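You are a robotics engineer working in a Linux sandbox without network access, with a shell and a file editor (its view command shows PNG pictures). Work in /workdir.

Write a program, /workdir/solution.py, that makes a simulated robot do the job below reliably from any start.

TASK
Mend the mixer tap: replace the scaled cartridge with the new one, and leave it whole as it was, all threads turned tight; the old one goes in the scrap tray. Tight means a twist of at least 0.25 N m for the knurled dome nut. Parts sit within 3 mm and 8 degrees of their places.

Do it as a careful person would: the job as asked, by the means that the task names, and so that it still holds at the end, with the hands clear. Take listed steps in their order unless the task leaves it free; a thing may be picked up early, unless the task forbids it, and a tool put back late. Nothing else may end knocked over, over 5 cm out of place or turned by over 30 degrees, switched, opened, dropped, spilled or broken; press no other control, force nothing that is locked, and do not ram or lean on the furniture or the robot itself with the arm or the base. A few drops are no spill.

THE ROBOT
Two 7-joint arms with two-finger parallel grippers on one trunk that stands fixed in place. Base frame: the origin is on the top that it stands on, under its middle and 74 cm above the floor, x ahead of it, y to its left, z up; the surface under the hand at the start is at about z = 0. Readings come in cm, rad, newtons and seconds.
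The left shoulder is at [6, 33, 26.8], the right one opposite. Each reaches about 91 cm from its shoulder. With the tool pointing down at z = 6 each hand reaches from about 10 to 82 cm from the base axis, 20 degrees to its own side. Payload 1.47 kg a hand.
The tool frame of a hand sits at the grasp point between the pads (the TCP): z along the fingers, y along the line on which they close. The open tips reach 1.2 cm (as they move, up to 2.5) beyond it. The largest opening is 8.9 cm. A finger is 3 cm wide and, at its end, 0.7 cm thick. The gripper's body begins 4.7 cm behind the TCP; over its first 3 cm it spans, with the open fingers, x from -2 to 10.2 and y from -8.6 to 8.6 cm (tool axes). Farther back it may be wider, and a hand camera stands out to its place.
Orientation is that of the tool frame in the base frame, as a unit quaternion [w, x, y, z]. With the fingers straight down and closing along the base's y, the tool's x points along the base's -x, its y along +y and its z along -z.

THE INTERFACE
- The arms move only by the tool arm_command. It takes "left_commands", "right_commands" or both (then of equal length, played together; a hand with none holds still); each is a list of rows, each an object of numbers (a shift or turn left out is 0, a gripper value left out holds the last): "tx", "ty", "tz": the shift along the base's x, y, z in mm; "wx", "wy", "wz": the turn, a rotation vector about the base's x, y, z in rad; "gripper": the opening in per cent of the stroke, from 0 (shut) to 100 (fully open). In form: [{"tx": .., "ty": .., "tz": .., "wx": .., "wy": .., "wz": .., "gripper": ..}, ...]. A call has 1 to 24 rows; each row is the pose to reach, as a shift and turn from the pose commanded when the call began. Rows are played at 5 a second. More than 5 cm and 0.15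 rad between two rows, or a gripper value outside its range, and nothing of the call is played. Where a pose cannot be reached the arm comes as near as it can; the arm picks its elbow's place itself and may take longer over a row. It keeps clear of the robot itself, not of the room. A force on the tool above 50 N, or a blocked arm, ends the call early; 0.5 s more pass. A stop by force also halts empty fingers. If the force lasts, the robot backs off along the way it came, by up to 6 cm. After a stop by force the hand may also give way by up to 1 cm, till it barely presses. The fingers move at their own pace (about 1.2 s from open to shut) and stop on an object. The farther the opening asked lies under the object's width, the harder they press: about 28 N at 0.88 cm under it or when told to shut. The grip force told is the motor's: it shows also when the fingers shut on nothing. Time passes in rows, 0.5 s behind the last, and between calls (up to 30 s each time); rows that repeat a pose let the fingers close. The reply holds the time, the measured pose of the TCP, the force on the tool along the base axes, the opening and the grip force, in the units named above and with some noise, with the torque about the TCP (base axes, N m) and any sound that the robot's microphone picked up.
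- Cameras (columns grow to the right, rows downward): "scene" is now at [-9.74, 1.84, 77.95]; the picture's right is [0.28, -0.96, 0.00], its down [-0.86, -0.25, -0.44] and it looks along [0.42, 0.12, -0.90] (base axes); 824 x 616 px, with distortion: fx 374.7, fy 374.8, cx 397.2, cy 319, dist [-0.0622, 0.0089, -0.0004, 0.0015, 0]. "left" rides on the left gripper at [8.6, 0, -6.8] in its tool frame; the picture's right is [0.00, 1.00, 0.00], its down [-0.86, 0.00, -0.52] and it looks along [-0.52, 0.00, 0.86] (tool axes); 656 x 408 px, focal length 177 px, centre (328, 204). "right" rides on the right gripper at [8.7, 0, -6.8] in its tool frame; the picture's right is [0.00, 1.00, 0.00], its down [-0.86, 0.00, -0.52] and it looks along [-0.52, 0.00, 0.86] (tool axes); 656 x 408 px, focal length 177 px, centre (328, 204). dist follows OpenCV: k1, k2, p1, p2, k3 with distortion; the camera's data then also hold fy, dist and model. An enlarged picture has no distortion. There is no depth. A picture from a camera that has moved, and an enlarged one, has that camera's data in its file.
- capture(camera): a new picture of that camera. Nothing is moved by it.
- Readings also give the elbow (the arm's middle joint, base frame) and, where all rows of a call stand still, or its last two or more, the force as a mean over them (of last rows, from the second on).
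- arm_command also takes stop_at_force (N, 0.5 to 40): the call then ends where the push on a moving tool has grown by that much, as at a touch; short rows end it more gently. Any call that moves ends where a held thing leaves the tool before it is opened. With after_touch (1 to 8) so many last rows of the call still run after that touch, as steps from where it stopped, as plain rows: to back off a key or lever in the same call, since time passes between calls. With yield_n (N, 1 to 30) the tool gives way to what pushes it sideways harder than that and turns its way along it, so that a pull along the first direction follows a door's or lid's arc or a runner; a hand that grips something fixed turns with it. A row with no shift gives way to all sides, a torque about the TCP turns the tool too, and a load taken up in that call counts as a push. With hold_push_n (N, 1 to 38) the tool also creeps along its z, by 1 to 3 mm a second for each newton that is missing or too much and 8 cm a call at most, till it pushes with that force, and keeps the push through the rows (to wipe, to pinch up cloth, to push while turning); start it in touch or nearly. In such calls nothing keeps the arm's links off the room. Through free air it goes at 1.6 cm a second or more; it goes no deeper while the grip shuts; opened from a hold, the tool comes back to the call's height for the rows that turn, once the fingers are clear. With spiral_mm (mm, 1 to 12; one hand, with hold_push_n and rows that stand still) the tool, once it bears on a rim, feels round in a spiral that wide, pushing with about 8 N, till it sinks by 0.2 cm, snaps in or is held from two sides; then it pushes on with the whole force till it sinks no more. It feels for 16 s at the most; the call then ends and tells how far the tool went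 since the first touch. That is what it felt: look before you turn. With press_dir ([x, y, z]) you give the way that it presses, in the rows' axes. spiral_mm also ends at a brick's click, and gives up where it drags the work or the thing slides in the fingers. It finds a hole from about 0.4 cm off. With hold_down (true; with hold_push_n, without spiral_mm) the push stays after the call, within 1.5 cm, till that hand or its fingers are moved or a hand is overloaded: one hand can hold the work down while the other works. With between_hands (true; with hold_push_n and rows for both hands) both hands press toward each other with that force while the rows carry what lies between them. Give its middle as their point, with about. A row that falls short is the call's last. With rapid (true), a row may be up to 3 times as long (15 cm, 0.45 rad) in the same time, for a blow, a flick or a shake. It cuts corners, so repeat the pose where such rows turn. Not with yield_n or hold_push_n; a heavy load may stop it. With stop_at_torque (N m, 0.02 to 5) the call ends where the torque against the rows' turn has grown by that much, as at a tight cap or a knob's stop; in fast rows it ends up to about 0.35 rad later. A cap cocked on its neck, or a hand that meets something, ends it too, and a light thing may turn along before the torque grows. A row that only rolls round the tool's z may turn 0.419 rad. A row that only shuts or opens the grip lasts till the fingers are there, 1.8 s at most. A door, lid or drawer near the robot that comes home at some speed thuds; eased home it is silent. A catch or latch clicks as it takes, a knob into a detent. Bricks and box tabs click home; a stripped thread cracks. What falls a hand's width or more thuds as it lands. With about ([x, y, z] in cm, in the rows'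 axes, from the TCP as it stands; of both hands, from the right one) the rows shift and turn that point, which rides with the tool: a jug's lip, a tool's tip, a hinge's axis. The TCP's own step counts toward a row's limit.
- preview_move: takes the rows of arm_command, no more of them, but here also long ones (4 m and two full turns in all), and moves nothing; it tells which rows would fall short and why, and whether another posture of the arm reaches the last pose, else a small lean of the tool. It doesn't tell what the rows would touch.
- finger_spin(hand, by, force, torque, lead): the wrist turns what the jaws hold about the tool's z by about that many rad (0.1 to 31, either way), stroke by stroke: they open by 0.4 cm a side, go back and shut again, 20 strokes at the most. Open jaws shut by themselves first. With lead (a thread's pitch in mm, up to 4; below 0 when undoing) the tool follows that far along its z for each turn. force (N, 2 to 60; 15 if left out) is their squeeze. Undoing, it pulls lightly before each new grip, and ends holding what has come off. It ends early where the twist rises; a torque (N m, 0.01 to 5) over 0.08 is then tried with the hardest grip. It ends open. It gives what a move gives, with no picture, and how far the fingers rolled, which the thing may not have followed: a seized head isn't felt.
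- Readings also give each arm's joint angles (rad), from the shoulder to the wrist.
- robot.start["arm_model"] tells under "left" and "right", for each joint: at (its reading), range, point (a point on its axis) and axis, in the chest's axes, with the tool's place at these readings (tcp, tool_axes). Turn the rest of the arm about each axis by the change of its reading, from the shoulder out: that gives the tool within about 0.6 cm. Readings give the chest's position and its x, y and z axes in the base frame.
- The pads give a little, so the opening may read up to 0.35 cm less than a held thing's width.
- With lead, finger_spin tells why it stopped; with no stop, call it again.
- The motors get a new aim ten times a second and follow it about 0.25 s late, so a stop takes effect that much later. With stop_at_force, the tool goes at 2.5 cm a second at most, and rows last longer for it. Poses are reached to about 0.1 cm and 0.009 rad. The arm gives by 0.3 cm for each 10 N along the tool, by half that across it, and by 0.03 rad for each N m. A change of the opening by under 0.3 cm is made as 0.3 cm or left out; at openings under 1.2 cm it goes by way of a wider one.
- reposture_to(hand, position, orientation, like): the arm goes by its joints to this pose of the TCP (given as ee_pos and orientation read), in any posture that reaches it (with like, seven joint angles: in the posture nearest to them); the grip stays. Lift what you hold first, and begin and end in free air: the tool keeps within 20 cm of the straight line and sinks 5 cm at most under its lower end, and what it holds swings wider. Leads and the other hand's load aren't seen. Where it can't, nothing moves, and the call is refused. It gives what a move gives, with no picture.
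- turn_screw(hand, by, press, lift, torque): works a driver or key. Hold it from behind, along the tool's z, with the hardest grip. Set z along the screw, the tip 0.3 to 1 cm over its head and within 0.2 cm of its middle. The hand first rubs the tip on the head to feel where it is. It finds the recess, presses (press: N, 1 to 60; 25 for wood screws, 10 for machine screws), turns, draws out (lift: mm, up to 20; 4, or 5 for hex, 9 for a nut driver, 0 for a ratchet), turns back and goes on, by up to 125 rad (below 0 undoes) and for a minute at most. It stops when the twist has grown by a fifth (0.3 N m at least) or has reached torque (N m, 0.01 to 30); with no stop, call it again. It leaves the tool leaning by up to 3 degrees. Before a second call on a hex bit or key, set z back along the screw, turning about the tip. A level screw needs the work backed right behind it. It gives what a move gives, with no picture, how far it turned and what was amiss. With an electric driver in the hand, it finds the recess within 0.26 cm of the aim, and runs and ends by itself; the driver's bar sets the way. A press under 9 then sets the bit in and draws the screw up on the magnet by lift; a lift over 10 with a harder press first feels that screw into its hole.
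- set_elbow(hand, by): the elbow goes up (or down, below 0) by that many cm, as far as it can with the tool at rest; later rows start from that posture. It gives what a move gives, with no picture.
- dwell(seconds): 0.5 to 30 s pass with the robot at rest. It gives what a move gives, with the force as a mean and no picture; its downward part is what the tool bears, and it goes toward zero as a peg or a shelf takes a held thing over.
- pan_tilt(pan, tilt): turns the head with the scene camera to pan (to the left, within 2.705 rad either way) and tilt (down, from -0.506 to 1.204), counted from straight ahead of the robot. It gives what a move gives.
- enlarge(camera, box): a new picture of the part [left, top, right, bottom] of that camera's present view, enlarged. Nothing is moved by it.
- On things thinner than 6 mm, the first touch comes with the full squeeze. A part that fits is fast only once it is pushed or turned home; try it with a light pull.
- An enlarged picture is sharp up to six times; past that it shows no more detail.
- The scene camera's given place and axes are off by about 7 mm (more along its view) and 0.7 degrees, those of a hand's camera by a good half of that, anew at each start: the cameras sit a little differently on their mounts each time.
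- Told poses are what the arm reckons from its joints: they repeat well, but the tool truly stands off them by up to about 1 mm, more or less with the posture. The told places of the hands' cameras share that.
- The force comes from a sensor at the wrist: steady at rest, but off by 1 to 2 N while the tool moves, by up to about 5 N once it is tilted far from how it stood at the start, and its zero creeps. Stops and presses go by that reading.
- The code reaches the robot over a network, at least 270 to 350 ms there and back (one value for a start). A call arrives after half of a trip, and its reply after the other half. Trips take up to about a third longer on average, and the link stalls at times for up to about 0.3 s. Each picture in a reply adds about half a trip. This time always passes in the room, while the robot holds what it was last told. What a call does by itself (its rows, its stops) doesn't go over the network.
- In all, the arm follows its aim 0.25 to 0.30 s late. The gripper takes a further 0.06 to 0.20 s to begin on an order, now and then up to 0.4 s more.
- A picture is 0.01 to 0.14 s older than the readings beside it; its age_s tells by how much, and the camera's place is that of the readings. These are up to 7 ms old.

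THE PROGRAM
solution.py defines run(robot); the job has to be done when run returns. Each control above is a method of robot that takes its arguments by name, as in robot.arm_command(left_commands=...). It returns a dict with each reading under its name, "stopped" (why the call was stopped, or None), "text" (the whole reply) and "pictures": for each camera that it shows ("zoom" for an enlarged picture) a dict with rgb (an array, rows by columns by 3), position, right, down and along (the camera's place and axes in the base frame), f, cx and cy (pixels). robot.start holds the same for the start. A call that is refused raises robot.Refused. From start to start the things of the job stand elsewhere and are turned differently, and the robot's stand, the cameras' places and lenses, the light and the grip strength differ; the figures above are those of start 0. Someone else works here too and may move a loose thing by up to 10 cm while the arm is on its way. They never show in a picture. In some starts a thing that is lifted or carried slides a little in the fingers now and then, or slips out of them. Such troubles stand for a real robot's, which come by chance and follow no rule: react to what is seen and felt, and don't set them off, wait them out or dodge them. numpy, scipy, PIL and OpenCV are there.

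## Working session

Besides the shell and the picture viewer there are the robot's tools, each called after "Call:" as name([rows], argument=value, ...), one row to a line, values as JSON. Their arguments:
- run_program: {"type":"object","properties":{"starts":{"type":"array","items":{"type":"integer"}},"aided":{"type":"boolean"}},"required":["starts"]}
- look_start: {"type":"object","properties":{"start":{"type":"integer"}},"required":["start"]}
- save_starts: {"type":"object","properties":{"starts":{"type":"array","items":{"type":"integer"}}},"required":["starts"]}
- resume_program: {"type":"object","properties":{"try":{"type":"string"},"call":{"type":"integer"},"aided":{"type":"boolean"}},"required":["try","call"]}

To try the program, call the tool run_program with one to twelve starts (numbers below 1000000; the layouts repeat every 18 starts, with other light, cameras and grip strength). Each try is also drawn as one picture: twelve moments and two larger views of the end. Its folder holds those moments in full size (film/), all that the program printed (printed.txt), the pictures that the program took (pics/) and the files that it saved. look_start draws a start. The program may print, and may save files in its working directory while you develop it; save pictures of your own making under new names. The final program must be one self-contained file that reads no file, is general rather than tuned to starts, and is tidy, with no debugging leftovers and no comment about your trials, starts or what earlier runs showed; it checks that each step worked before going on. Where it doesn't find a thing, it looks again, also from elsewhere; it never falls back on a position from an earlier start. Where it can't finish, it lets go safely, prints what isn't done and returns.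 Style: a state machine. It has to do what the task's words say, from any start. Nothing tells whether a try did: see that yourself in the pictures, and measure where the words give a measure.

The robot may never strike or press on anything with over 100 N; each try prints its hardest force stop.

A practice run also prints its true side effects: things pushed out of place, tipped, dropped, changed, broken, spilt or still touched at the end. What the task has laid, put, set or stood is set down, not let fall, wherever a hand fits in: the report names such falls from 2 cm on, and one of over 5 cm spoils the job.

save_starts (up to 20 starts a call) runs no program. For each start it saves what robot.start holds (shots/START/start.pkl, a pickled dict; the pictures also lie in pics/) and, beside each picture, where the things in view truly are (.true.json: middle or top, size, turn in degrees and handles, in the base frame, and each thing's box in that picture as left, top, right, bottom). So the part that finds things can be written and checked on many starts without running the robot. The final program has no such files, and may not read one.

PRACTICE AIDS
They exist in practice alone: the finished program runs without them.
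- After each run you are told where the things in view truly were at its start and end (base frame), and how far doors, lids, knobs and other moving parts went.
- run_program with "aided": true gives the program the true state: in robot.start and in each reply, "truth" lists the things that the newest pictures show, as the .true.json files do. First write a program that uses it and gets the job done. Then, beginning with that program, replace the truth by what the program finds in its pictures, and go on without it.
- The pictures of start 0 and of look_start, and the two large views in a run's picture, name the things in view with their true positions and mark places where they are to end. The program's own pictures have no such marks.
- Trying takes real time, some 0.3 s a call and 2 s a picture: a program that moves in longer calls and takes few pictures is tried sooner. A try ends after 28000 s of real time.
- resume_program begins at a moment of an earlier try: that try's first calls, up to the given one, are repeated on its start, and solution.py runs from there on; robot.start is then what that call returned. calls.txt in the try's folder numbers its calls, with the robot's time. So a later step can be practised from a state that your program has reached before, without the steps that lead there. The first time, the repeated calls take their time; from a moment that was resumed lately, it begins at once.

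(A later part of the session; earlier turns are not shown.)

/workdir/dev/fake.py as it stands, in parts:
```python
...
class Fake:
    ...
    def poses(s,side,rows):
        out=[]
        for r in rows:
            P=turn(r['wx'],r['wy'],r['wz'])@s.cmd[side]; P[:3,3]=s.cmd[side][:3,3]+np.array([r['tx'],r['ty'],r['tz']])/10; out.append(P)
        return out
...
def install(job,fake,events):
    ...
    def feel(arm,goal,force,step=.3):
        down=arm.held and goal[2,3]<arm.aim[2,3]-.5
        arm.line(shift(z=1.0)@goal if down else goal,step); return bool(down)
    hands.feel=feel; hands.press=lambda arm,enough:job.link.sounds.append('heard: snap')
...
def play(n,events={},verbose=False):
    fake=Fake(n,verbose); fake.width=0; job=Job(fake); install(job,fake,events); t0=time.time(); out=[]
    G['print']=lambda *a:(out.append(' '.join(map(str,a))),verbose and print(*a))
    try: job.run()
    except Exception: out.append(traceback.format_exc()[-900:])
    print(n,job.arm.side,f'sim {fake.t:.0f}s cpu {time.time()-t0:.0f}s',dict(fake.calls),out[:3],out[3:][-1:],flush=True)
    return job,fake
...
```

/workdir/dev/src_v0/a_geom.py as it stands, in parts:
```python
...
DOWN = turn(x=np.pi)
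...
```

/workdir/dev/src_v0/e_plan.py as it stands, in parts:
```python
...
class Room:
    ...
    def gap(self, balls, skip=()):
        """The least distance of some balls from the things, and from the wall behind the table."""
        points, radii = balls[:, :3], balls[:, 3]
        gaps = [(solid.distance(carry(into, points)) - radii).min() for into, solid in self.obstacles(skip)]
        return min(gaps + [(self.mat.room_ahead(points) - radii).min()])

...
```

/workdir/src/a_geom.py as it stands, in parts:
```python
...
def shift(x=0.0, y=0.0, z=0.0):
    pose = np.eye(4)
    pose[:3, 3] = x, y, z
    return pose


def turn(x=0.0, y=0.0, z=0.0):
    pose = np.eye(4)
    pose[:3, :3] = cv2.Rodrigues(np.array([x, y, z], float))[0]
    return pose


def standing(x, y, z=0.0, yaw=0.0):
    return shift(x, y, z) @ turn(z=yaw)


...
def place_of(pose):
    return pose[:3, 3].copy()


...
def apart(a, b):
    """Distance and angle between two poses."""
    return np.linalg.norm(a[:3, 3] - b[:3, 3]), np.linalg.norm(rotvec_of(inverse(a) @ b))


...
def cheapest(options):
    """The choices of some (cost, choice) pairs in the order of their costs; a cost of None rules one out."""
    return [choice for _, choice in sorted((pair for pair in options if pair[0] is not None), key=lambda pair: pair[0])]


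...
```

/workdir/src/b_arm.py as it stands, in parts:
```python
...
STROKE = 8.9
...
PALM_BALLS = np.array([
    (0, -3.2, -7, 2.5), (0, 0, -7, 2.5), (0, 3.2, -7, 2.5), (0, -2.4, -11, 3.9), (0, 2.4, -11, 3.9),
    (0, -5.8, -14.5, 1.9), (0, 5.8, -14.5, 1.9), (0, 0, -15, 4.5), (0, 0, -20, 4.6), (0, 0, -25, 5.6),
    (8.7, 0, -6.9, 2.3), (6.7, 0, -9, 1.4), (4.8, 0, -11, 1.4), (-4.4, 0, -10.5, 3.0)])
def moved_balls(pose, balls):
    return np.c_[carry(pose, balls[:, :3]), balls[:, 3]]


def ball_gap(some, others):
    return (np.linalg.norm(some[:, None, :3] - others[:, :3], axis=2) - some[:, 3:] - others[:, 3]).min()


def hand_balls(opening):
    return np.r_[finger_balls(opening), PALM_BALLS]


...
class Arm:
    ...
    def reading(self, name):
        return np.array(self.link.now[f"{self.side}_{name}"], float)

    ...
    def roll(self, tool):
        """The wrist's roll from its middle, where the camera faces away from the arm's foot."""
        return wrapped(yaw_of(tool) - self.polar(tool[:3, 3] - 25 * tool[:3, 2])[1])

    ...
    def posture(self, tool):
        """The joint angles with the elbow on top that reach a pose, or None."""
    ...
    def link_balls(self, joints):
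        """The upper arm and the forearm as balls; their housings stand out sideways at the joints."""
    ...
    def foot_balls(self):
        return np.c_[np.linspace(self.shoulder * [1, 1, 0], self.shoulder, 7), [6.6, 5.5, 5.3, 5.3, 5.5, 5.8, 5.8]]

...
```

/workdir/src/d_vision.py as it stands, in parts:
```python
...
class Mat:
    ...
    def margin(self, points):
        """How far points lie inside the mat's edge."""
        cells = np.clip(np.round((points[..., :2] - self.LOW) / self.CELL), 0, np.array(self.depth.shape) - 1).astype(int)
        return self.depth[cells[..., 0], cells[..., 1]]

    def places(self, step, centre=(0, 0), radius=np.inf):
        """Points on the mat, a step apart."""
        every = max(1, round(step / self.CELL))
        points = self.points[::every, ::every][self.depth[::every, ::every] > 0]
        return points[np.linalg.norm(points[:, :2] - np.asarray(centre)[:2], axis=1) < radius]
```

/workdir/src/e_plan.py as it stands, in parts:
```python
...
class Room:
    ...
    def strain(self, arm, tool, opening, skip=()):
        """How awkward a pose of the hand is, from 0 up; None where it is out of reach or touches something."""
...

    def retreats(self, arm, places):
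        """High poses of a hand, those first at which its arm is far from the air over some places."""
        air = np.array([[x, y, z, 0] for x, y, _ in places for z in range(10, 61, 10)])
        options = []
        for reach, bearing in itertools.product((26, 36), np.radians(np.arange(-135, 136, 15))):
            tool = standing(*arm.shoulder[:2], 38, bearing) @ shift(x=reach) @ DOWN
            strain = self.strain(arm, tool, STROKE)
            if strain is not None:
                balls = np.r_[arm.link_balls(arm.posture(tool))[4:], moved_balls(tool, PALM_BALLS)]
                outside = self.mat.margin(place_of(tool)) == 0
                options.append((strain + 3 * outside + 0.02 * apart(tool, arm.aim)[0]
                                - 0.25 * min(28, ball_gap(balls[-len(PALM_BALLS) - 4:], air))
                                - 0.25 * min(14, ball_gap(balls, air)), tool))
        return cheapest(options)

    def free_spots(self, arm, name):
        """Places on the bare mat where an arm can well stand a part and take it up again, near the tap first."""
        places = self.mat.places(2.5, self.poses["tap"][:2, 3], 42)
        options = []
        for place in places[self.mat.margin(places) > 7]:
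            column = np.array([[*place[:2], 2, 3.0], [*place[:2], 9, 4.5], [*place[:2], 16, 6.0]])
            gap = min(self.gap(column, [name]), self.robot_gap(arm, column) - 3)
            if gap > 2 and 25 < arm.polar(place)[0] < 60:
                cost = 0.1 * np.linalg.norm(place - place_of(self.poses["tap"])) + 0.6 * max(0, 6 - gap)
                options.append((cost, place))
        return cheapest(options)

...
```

```bash
cd /workdir/dev && sed -i 's/return bool(down)/return bool(down) or force==3/' fake.py && cat > t2.py <<'E'
from fake import *
def ev(job,fake):
    room=job.room; L=room.arms[1]; R=room.arms[0]
    print('left at',place_of(L.pose),L.reading('joint angles'),'right',place_of(R.pose))
    for yaw in range(0,360,30):
        tool=room.poses['nut']@turn(z=np.radians(yaw))@GRIPS['nut'][96].tool
        f=moved_balls(tool,hand_balls(7)); j=R.posture(tool)
        print(yaw,round(R.roll(tool),1),room.strain(R,tool,7,['nut']),room.gap(f,['nut']),ball_gap(f,L.foot_balls()),ball_gap(f,L.link_balls(L.reading('joint angles'))),j,None if j is None else room.gap(R.link_balls(j)))
    print(GRIPS['nut'][96])
    raise SystemExit
play(0,{'remove_nut':ev})
E
python t2.py
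```

```text
left at [15.31 67.76 38.  ] [-1.31 -0.38  0.    1.98  0.    1.54 -0.  ] right [32.65  2.7   6.65]
0 -1.4 None 0.8179768092404437 2.2396526640473295 -4.243588270347543 [1.37 0.52 0.   1.65 0.   0.97 1.37] 6.0
30 -0.8 None 0.8179768092404437 1.88166049717442 -5.5670053270974735 [1.37 0.52 0.   1.65 0.   0.97 0.84] 6.0
60 -0.3 None 0.8179768092404437 0.9452137772201317 -4.5346256037223105 [ 1.37  0.52  0.    1.65 -0.    0.97  0.32] 6.0
90 0.2 None 0.8179768092404437 2.420124327668593 -4.243588270347544 [ 1.37  0.52  0.    1.65 -0.    0.97 -0.2 ] 6.0
120 0.7 None 0.8179768092404437 -0.031562387401246284 -4.243588270347544 [ 1.37  0.51  0.    1.65 -0.    0.97 -0.73] 6.0
150 1.3 None 0.8179768092404437 -1.9054365728304266 -4.24358827034754 [ 1.37  0.51  0.    1.66 -0.    0.97 -1.25] 6.0
180 1.8 None 0.8179768092404437 0.9327928366230251 -4.24358827034754 [ 1.37  0.51  0.    1.66 -0.    0.97 -1.77] 6.0
210 2.3 None 0.8179768092404437 1.8816604971744217 -5.567005327097471 [ 1.37  0.51  0.    1.66 -0.    0.97 -2.3 ] 6.0
240 2.8 None 0.8179768092404437 0.9452137772201352 -4.5346256037223105 None None
270 -2.9 None 0.8179768092404437 2.420124327668595 -4.243588270347538 None None
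300 -2.4 None 0.8179768092404437 1.8689246295920485 -4.243588270347538 [1.37 0.51 0.   1.66 0.   0.97 2.41] 6.0
330 -1.9 None 0.8179768092404437 1.2437760860961804 -4.243588270347543 [1.37 0.51 0.   1.66 0.   0.97 1.89] 6.0
Grip(tool=array([[ 1.  ,  0.  ,  0.  ,  0.  ],
       [ 0.  , -1.  , -0.  ,  0.  ],
       [ 0.  ,  0.  , -1.  ,  2.56],
       [ 0.  ,  0.  ,  0.  ,  1.  ]]), width=5.25, cost=0.0, square=True)
```

```bash
cd /workdir && python - <<'E'
p='src/e_plan.py'; s=open(p).read()
a=s.index('    def retreats('); b=s.index('    def free_spots(')
s=s[:a]+'''    def retreats(self, arm, places):
        """High poses of a hand, those first at which its arm is far from the air over some places."""
        options = []
        for reach, bearing in itertools.product((26, 36), np.radians(np.arange(-135, 136, 15))):
            tool = standing(*arm.shoulder[:2], 38, bearing) @ shift(x=reach) @ DOWN
            strain = self.strain(arm, tool, STROKE)
            if strain is not None:
                balls = np.r_[arm.link_balls(arm.posture(tool)), moved_balls(tool, PALM_BALLS[::2])]
                gaps = np.linalg.norm(balls[:, None, :2] - np.array(places)[:, :2], axis=2) - balls[:, 3:]
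                crowding = np.exp(-gaps / 6).max(1).sum()
                outside = self.mat.margin(place_of(tool)) == 0
                options.append((strain + 10 * crowding + 2 * outside + 0.02 * apart(tool, arm.aim)[0], tool))
        return cheapest(options)

'''+s[b:]
open(p,'w').write(s)
E
cd dev; python t2.py; (python fake.py 0 1 2 3 4 5 6 7 8 > /tmp/a.txt &  python fake.py 9 10 11 12 13 14 15 16 17 >/tmp/b.txt; wait); cat /tmp/a.txt /tmp/b.txt | cut -c1-400
```

```text
left at [37.17 50.99 38.  ] [-0.52 -0.38  0.    1.98  0.    1.54 -0.  ] right [32.65  2.7   6.65]
0 -1.4 None 0.8179768092404437 2.2396526640473295 -2.966664965061444 [1.37 0.52 0.   1.65 0.   0.97 1.37] 6.0
30 -0.8 None 0.8179768092404437 1.88166049717442 -1.9000076877761556 [1.37 0.52 0.   1.65 0.   0.97 0.84] 6.0
60 -0.3 None 0.8179768092404437 0.9452137772201317 -4.173350618127445 [ 1.37  0.52  0.    1.65 -0.    0.97  0.32] 6.0
90 0.2 None 0.8179768092404437 2.420124327668593 -4.821192556731253 [ 1.37  0.52  0.    1.65 -0.    0.97 -0.2 ] 6.0
120 0.7 None 0.8179768092404437 -0.031562387401246284 -2.241000922459462 [ 1.37  0.51  0.    1.65 -0.    0.97 -0.73] 6.0
150 1.3 None 0.8179768092404437 -1.9054365728304266 -1.9000076877761556 [ 1.37  0.51  0.    1.66 -0.    0.97 -1.25] 6.0
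180 1.8 None 0.8179768092404437 0.9327928366230251 -1.9808189451078628 [ 1.37  0.51  0.    1.66 -0.    0.97 -1.77] 6.0
210 2.3 None 0.8179768092404437 1.8816604971744217 -1.9000076877761556 [ 1.37  0.51  0.    1.66 -0.    0.97 -2.3 ] 6.0
240 2.8 None 0.8179768092404437 0.9452137772201352 -4.173350618127442 None None
270 -2.9 None 0.8179768092404437 2.420124327668595 -4.8211925567312495 None None
300 -2.4 None 0.8179768092404437 1.8689246295920485 -2.24100092245946 [1.37 0.51 0.   1.66 0.   0.97 2.41] 6.0
330 -1.9 None 0.8179768092404437 1.2437760860961804 -2.702798692490015 [1.37 0.51 0.   1.66 0.   0.97 1.89] 6.0
Grip(tool=array([[ 1.  ,  0.  ,  0.  ,  0.  ],
       [ 0.  , -1.  , -0.  ,  0.  ],
       [ 0.  ,  0.  , -1.  ,  2.56],
       [ 0.  ,  0.  ,  0.  ,  1.  ]]), width=5.25, cost=0.0, square=True)
Still running in the background as job /tmp/bash_jobs.1000/fd181ed1689e (pid 3657).
```

```bash
sleep 120; cat /tmp/a.txt /tmp/b.txt | cut -c1-330
```

```text
0 right sim 69s cpu 6s {'short': 0, 'shots': 8, 'puts': 1} ['Setback in undoing the dome nut: the dome nut is out of reach.', 'Setback in undoing the dome nut: the dome nut is out of reach.', 'Setback in undoing the dome nut: the dome nut is out of reach.'] ['Not done: undoing the dome nut; putting the scaled cartridge in the tr
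1 left sim 231s cpu 99s {'short': 0, 'shots': 8, 'puts': 8} ['The tap is mended.'] []
2 right sim 815s cpu 109s {'short': 0, 'shots': 8, 'puts': 45} ['Setback in fitting the new cartridge: the new cartridge cannot be got into the right grip.', 'Setback in fitting the new cartridge: the new cartridge cannot be got into the right grip.', 'Setback in fitting the new cartridge: the new cartridge cannot be got into th
3 right sim 244s cpu 66s {'short': 0, 'shots': 8, 'puts': 8} ['The tap is mended.'] []
4 left sim 229s cpu 91s {'short': 0, 'shots': 8, 'puts': 8} ['The tap is mended.'] []
5 right sim 203s cpu 118s {'short': 0, 'shots': 8, 'puts': 7} ['The tap is mended.'] []
6 right sim 124s cpu 27s {'short': 336} ['Setback in measuring the tap: the tap cannot be seen from enough sides.', 'Setback in measuring the tap: the tap cannot be seen from enough sides.', 'Setback in measuring the tap: the tap cannot be seen from enough sides.'] ['Not done: measuring the tap; taking the lever off; undoing the
7 left sim 204s cpu 72s {'short': 0, 'shots': 8, 'puts': 7} ['The tap is mended.'] []
8 left sim 206s cpu 65s {'short': 0, 'shots': 8, 'puts': 7} ['The tap is mended.'] []
9 right sim 200s cpu 77s {'short': 0, 'shots': 8, 'puts': 7} ['The tap is mended.'] []
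10 right sim 216s cpu 67s {'short': 0, 'shots': 8, 'puts': 8} ['The tap is mended.'] []
11 right sim 198s cpu 64s {'short': 0, 'shots': 8, 'puts': 7} ['The tap is mended.'] []
12 right sim 206s cpu 200s {'short': 0, 'shots': 8, 'puts': 7} ['The tap is mended.'] []
13 right sim 238s cpu 61s {'short': 0, 'shots': 8, 'puts': 8} ['The tap is mended.'] []
14 right sim 229s cpu 70s {'short': 0, 'shots': 8, 'puts': 8} ['The tap is mended.'] []
15 right sim 107s cpu 17s {'short': 3, 'shots': 8, 'puts': 1} ['Setback in undoing the dome nut: there is no way to bring the dome nut to its place.', 'Setback in undoing the dome nut: there is no way to bring the dome nut to its place.', 'Setback in undoing the dome nut: there is no way to bring the dome nut to its place.'] ['N
16 right sim 204s cpu 95s {'short': 0, 'shots': 8, 'puts': 7} ['The tap is mended.'] []
17 left sim 200s cpu 65s {'short': 0, 'shots': 8, 'puts': 7} ['The tap is mended.'] []
```

```bash
cd /workdir/dev; export OMP_NUM_THREADS=1 OPENBLAS_NUM_THREADS=1; (timeout 200 python -m cProfile -s cumtime fake.py 12 | head -70 | cut -c1-150 > /tmp/a.txt &  (timeout 100 python fake.py 6 | head -8;  timeout 100 python fake.py 15 | head -8; timeout 100 python -u fake.py 2 | head -14) >/tmp/b.txt; wait); cat /tmp/a.txt /tmp/b.txt | cut -c1-200
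```

```text
      preview short [ 35.73 -29.39  34.89]
      preview short [ 35.73 -29.39  34.89]
      preview short [ 35.73 -29.39  34.89]
      preview short [ 35.73 -29.39  34.89]
      preview short [ 35.73 -29.39  34.89]
      preview short [ 35.73 -29.39  34.89]
      preview short [ 35.73 -29.39  34.89]
      preview short [ 35.73 -29.39  34.89]
      preview short [28.93 20.66 43.36]
      preview short [28.13 20.39 43.36]
      preview short [32.1  17.7  43.36]
   45 right takes lever at [26.9 22.6 12.4] tilt 0 lean 0 roll -0.4 w 3.8
   61 puts lever at [ 26.91 -11.65   0.  ] tilt 180 0
   70 right takes nut at [26.9 22.6  9.6] tilt 0 lean 0 roll -0.4 w 5.25
Setback in undoing the dome nut: there is no way to bring the dome nut to its place.
Setback in undoing the dome nut: there is no way to bring the dome nut to its place.
   42 right takes lever at [18.  15.  12.4] tilt 0 lean 0 roll 0.2 w 3.8
   56 puts lever at [36.7  20.45  0.  ] tilt 180 0
   64 right takes nut at [18.  15.   9.6] tilt 0 lean 0 roll -0.0 w 5.25
   80 puts nut at [30. -0.  0.] tilt 180 0
   88 right takes old at [18.  15.   7.7] tilt 0 lean 15 roll 0.2 w 1.0
   104 puts old at [ 18.8 -15.9   0.4] tilt 165 0
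   112 right takes new at [11.   1.2  0. ] tilt 0 lean 15 roll -0.7 w 1.0
   124 puts new at [-7.5 17.5  0. ] tilt 165 0
   130 right takes new at [-7.5 17.5  0. ] tilt 0 lean 15 roll -0.0 w 1.0
   141 puts new at [-7.5 17.5  0. ] tilt 165 0
   147 right takes new at [-7.5 17.5  0. ] tilt 0 lean 15 roll -0.0 w 1.0
   157 puts new at [-7.5 17.5  0. ] tilt 165 0
   164 right takes new at [-7.5 17.5  0. ] tilt 0 lean 15 roll -0.0 w 1.0
   174 puts new at [-7.5 17.5  0. ] tilt 165 0Traceback (most recent call last):
  File "/workdir/dev/fake.py", line 86, in <module>
    for n in map(int,sys.argv[1:]): play(n,verbose=len(sys.argv)<4)
                                    ~~~~^^^^^^^^^^^^^^^^^^^^^^^^^^^
  File "/workdir/dev/fake.py", line 83, in play
    print(n,job.arm.side,f'sim {fake.t:.0f}s cpu {time.time()-t0:.0f}s',dict(fake.calls),out[:3],out[3:][-1:],flush=True)
    ~~~~~^^^^^^^^^^^^^^^^^^^^^^^^^^^^^^^^^^^^^^^^^^^^^^^^^^^^^^^^^^^^^^^^^^^^^^^^^^^^^^^^^^^^^^^^^^^^^^^^^^^^^^^^^^^^^^^^
BrokenPipeError: [Errno 32] Broken pipe
Traceback (most recent call last):
  File "/workdir/dev/fake.py", line 86, in <module>
    for n in map(int,sys.argv[1:]): play(n,verbose=len(sys.argv)<4)
                                    ~~~~^^^^^^^^^^^^^^^^^^^^^^^^^^^
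  File "/workdir/dev/fake.py", line 83, in play
    print(n,job.arm.side,f'sim {fake.t:.0f}s cpu {time.time()-t0:.0f}s',dict(fake.calls),out[:3],out[3:][-1:],flush=True)
    ~~~~~^^^^^^^^^^^^^^^^^^^^^^^^^^^^^^^^^^^^^^^^^^^^^^^^^^^^^^^^^^^^^^^^^^^^^^^^^^^^^^^^^^^^^^^^^^^^^^^^^^^^^^^^^^^^^^^^
BrokenPipeError: [Errno 32] Broken pipe
```

```bash
cd /workdir; ls -la . src dev; wc -l src/*.py
```

```text
.:
total 68
drwxr-xr-x  8 agent agent  4096 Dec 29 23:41 .
drwxr-xr-x 22 root  root   4096 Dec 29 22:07 ..
drwxr-xr-x  3 agent agent  4096 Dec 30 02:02 dev
drwxr-xr-x  2 agent agent  4096 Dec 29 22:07 pics
drwxr-xr-x 22 agent agent  4096 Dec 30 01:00 runs
drwxr-xr-x 20 agent agent  4096 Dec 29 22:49 shots
-rw-r--r--  1 agent agent 36572 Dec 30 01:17 solution.py
drwxr-xr-x  2 agent agent  4096 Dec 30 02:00 src
drwxr-xr-x  3 agent agent  4096 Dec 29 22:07 start0

dev:
total 22612
drwxr-xr-x 3 agent agent    4096 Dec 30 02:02 .
drwxr-xr-x 8 agent agent    4096 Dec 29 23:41 ..
-rw-r--r-- 1 agent agent     915 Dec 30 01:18 c1.py
-rw-r--r-- 1 agent agent    1800 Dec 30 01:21 cal0.pkl
-rw-r--r-- 1 agent agent    2162 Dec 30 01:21 cal0.py
-rw-r--r-- 1 agent agent     240 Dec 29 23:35 cal009.npy
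-rw-r--r-- 1 agent agent    1162 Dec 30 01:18 data.py
-rw-r--r-- 1 agent agent    3467 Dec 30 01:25 dims.py
-rw-r--r-- 1 agent agent    2117 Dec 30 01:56 e1.py
-rw-r--r-- 1 agent agent    1090 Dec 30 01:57 e2.py
-rw-r--r-- 1 agent agent    1104 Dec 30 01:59 e3.py
-rw-r--r-- 1 agent agent    5437 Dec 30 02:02 fake.py
-rw-r--r-- 1 agent agent    2043 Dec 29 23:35 g1.py
-rw-r--r-- 1 agent agent    2010 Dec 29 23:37 g2.py
-rw-r--r-- 1 agent agent    1239 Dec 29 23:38 g3.py
-rw-r--r-- 1 agent agent     814 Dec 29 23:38 g4.py
-rw-r--r-- 1 agent agent    1439 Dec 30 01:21 h2.py
-rw-r--r-- 1 agent agent    2003 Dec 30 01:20 hough.py
-rw-r--r-- 1 agent agent   12427 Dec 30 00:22 job0.py
-rw-r--r-- 1 agent agent     942 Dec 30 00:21 lm.py
-rw-r--r-- 1 agent agent 1577389 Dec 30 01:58 m.png
-rw-r--r-- 1 agent agent     644 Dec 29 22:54 mont.py
-rw-r--r-- 1 agent agent     963 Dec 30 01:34 o1.py
-rw-r--r-- 1 agent agent     449 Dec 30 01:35 o2.py
-rw-r--r-- 1 agent agent    1181 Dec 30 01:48 p1.py
-rw-r--r-- 1 agent agent    1268 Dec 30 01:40 r1.py
-rw-r--r-- 1 agent agent 2192929 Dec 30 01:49 sheet_left_0.png
-rw-r--r-- 1 agent agent 2216295 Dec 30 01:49 sheet_left_1.png
-rw-r--r-- 1 agent agent 2137845 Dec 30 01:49 sheet_left_2.png
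-rw-r--r-- 1 agent agent 2225291 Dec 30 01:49 sheet_right_0.png
-rw-r--r-- 1 agent agent 2162480 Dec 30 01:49 sheet_right_1.png
-rw-r--r-- 1 agent agent 2141876 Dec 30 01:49 sheet_right_2.png
-rw-r--r-- 1 agent agent 2728082 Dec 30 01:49 sheet_scene_0.png
-rw-r--r-- 1 agent agent 2756445 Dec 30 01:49 sheet_scene_1.png
-rw-r--r-- 1 agent agent 2820353 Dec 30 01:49 sheet_scene_2.png
drwxr-xr-x 2 agent agent    4096 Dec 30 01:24 src_v0
-rw-r--r-- 1 agent agent    1016 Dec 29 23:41 t1.py
-rw-r--r-- 1 agent agent     642 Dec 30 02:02 t2.py
-rw-r--r-- 1 agent agent     768 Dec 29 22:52 tab.py
-rw-r--r-- 1 agent agent    1796 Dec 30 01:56 vis.py
-rw-r--r-- 1 agent agent     815 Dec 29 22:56 x1.py
-rw-r--r-- 1 agent agent    1096 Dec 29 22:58 x2.py
-rw-r--r-- 1 agent agent     489 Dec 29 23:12 x3.py
-rw-r--r-- 1 agent agent    1314 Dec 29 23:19 x4.py
-rw-r--r-- 1 agent agent    1362 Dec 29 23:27 x5.py
-rw-r--r-- 1 agent agent    2027 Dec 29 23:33 x6.py
-rw-r--r-- 1 agent agent    3168 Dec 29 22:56 xlib.py

src:
total 108
drwxr-xr-x 2 agent agent  4096 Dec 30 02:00 .
drwxr-xr-x 8 agent agent  4096 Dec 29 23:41 ..
-rw-r--r-- 1 agent agent  7822 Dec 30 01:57 a_geom.py
-rw-r--r-- 1 agent agent 10099 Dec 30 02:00 b_arm.py
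-rw-r--r-- 1 agent agent  7045 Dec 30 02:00 c_parts.py
-rw-r--r-- 1 agent agent 16598 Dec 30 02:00 d_vision.py
-rw-r--r-- 1 agent agent 14557 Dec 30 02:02 e_plan.py
-rw-r--r-- 1 agent agent  7898 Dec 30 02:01 f_eyes.py
-rw-r--r-- 1 agent agent 13548 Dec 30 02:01 g_hands.py
-rw-r--r-- 1 agent agent 10650 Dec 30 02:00 h_job.py
  207 src/a_geom.py
  220 src/b_arm.py
  111 src/c_parts.py
  310 src/d_vision.py
  274 src/e_plan.py
  144 src/f_eyes.py
  275 src/g_hands.py
  250 src/h_job.py
 1791 total
```

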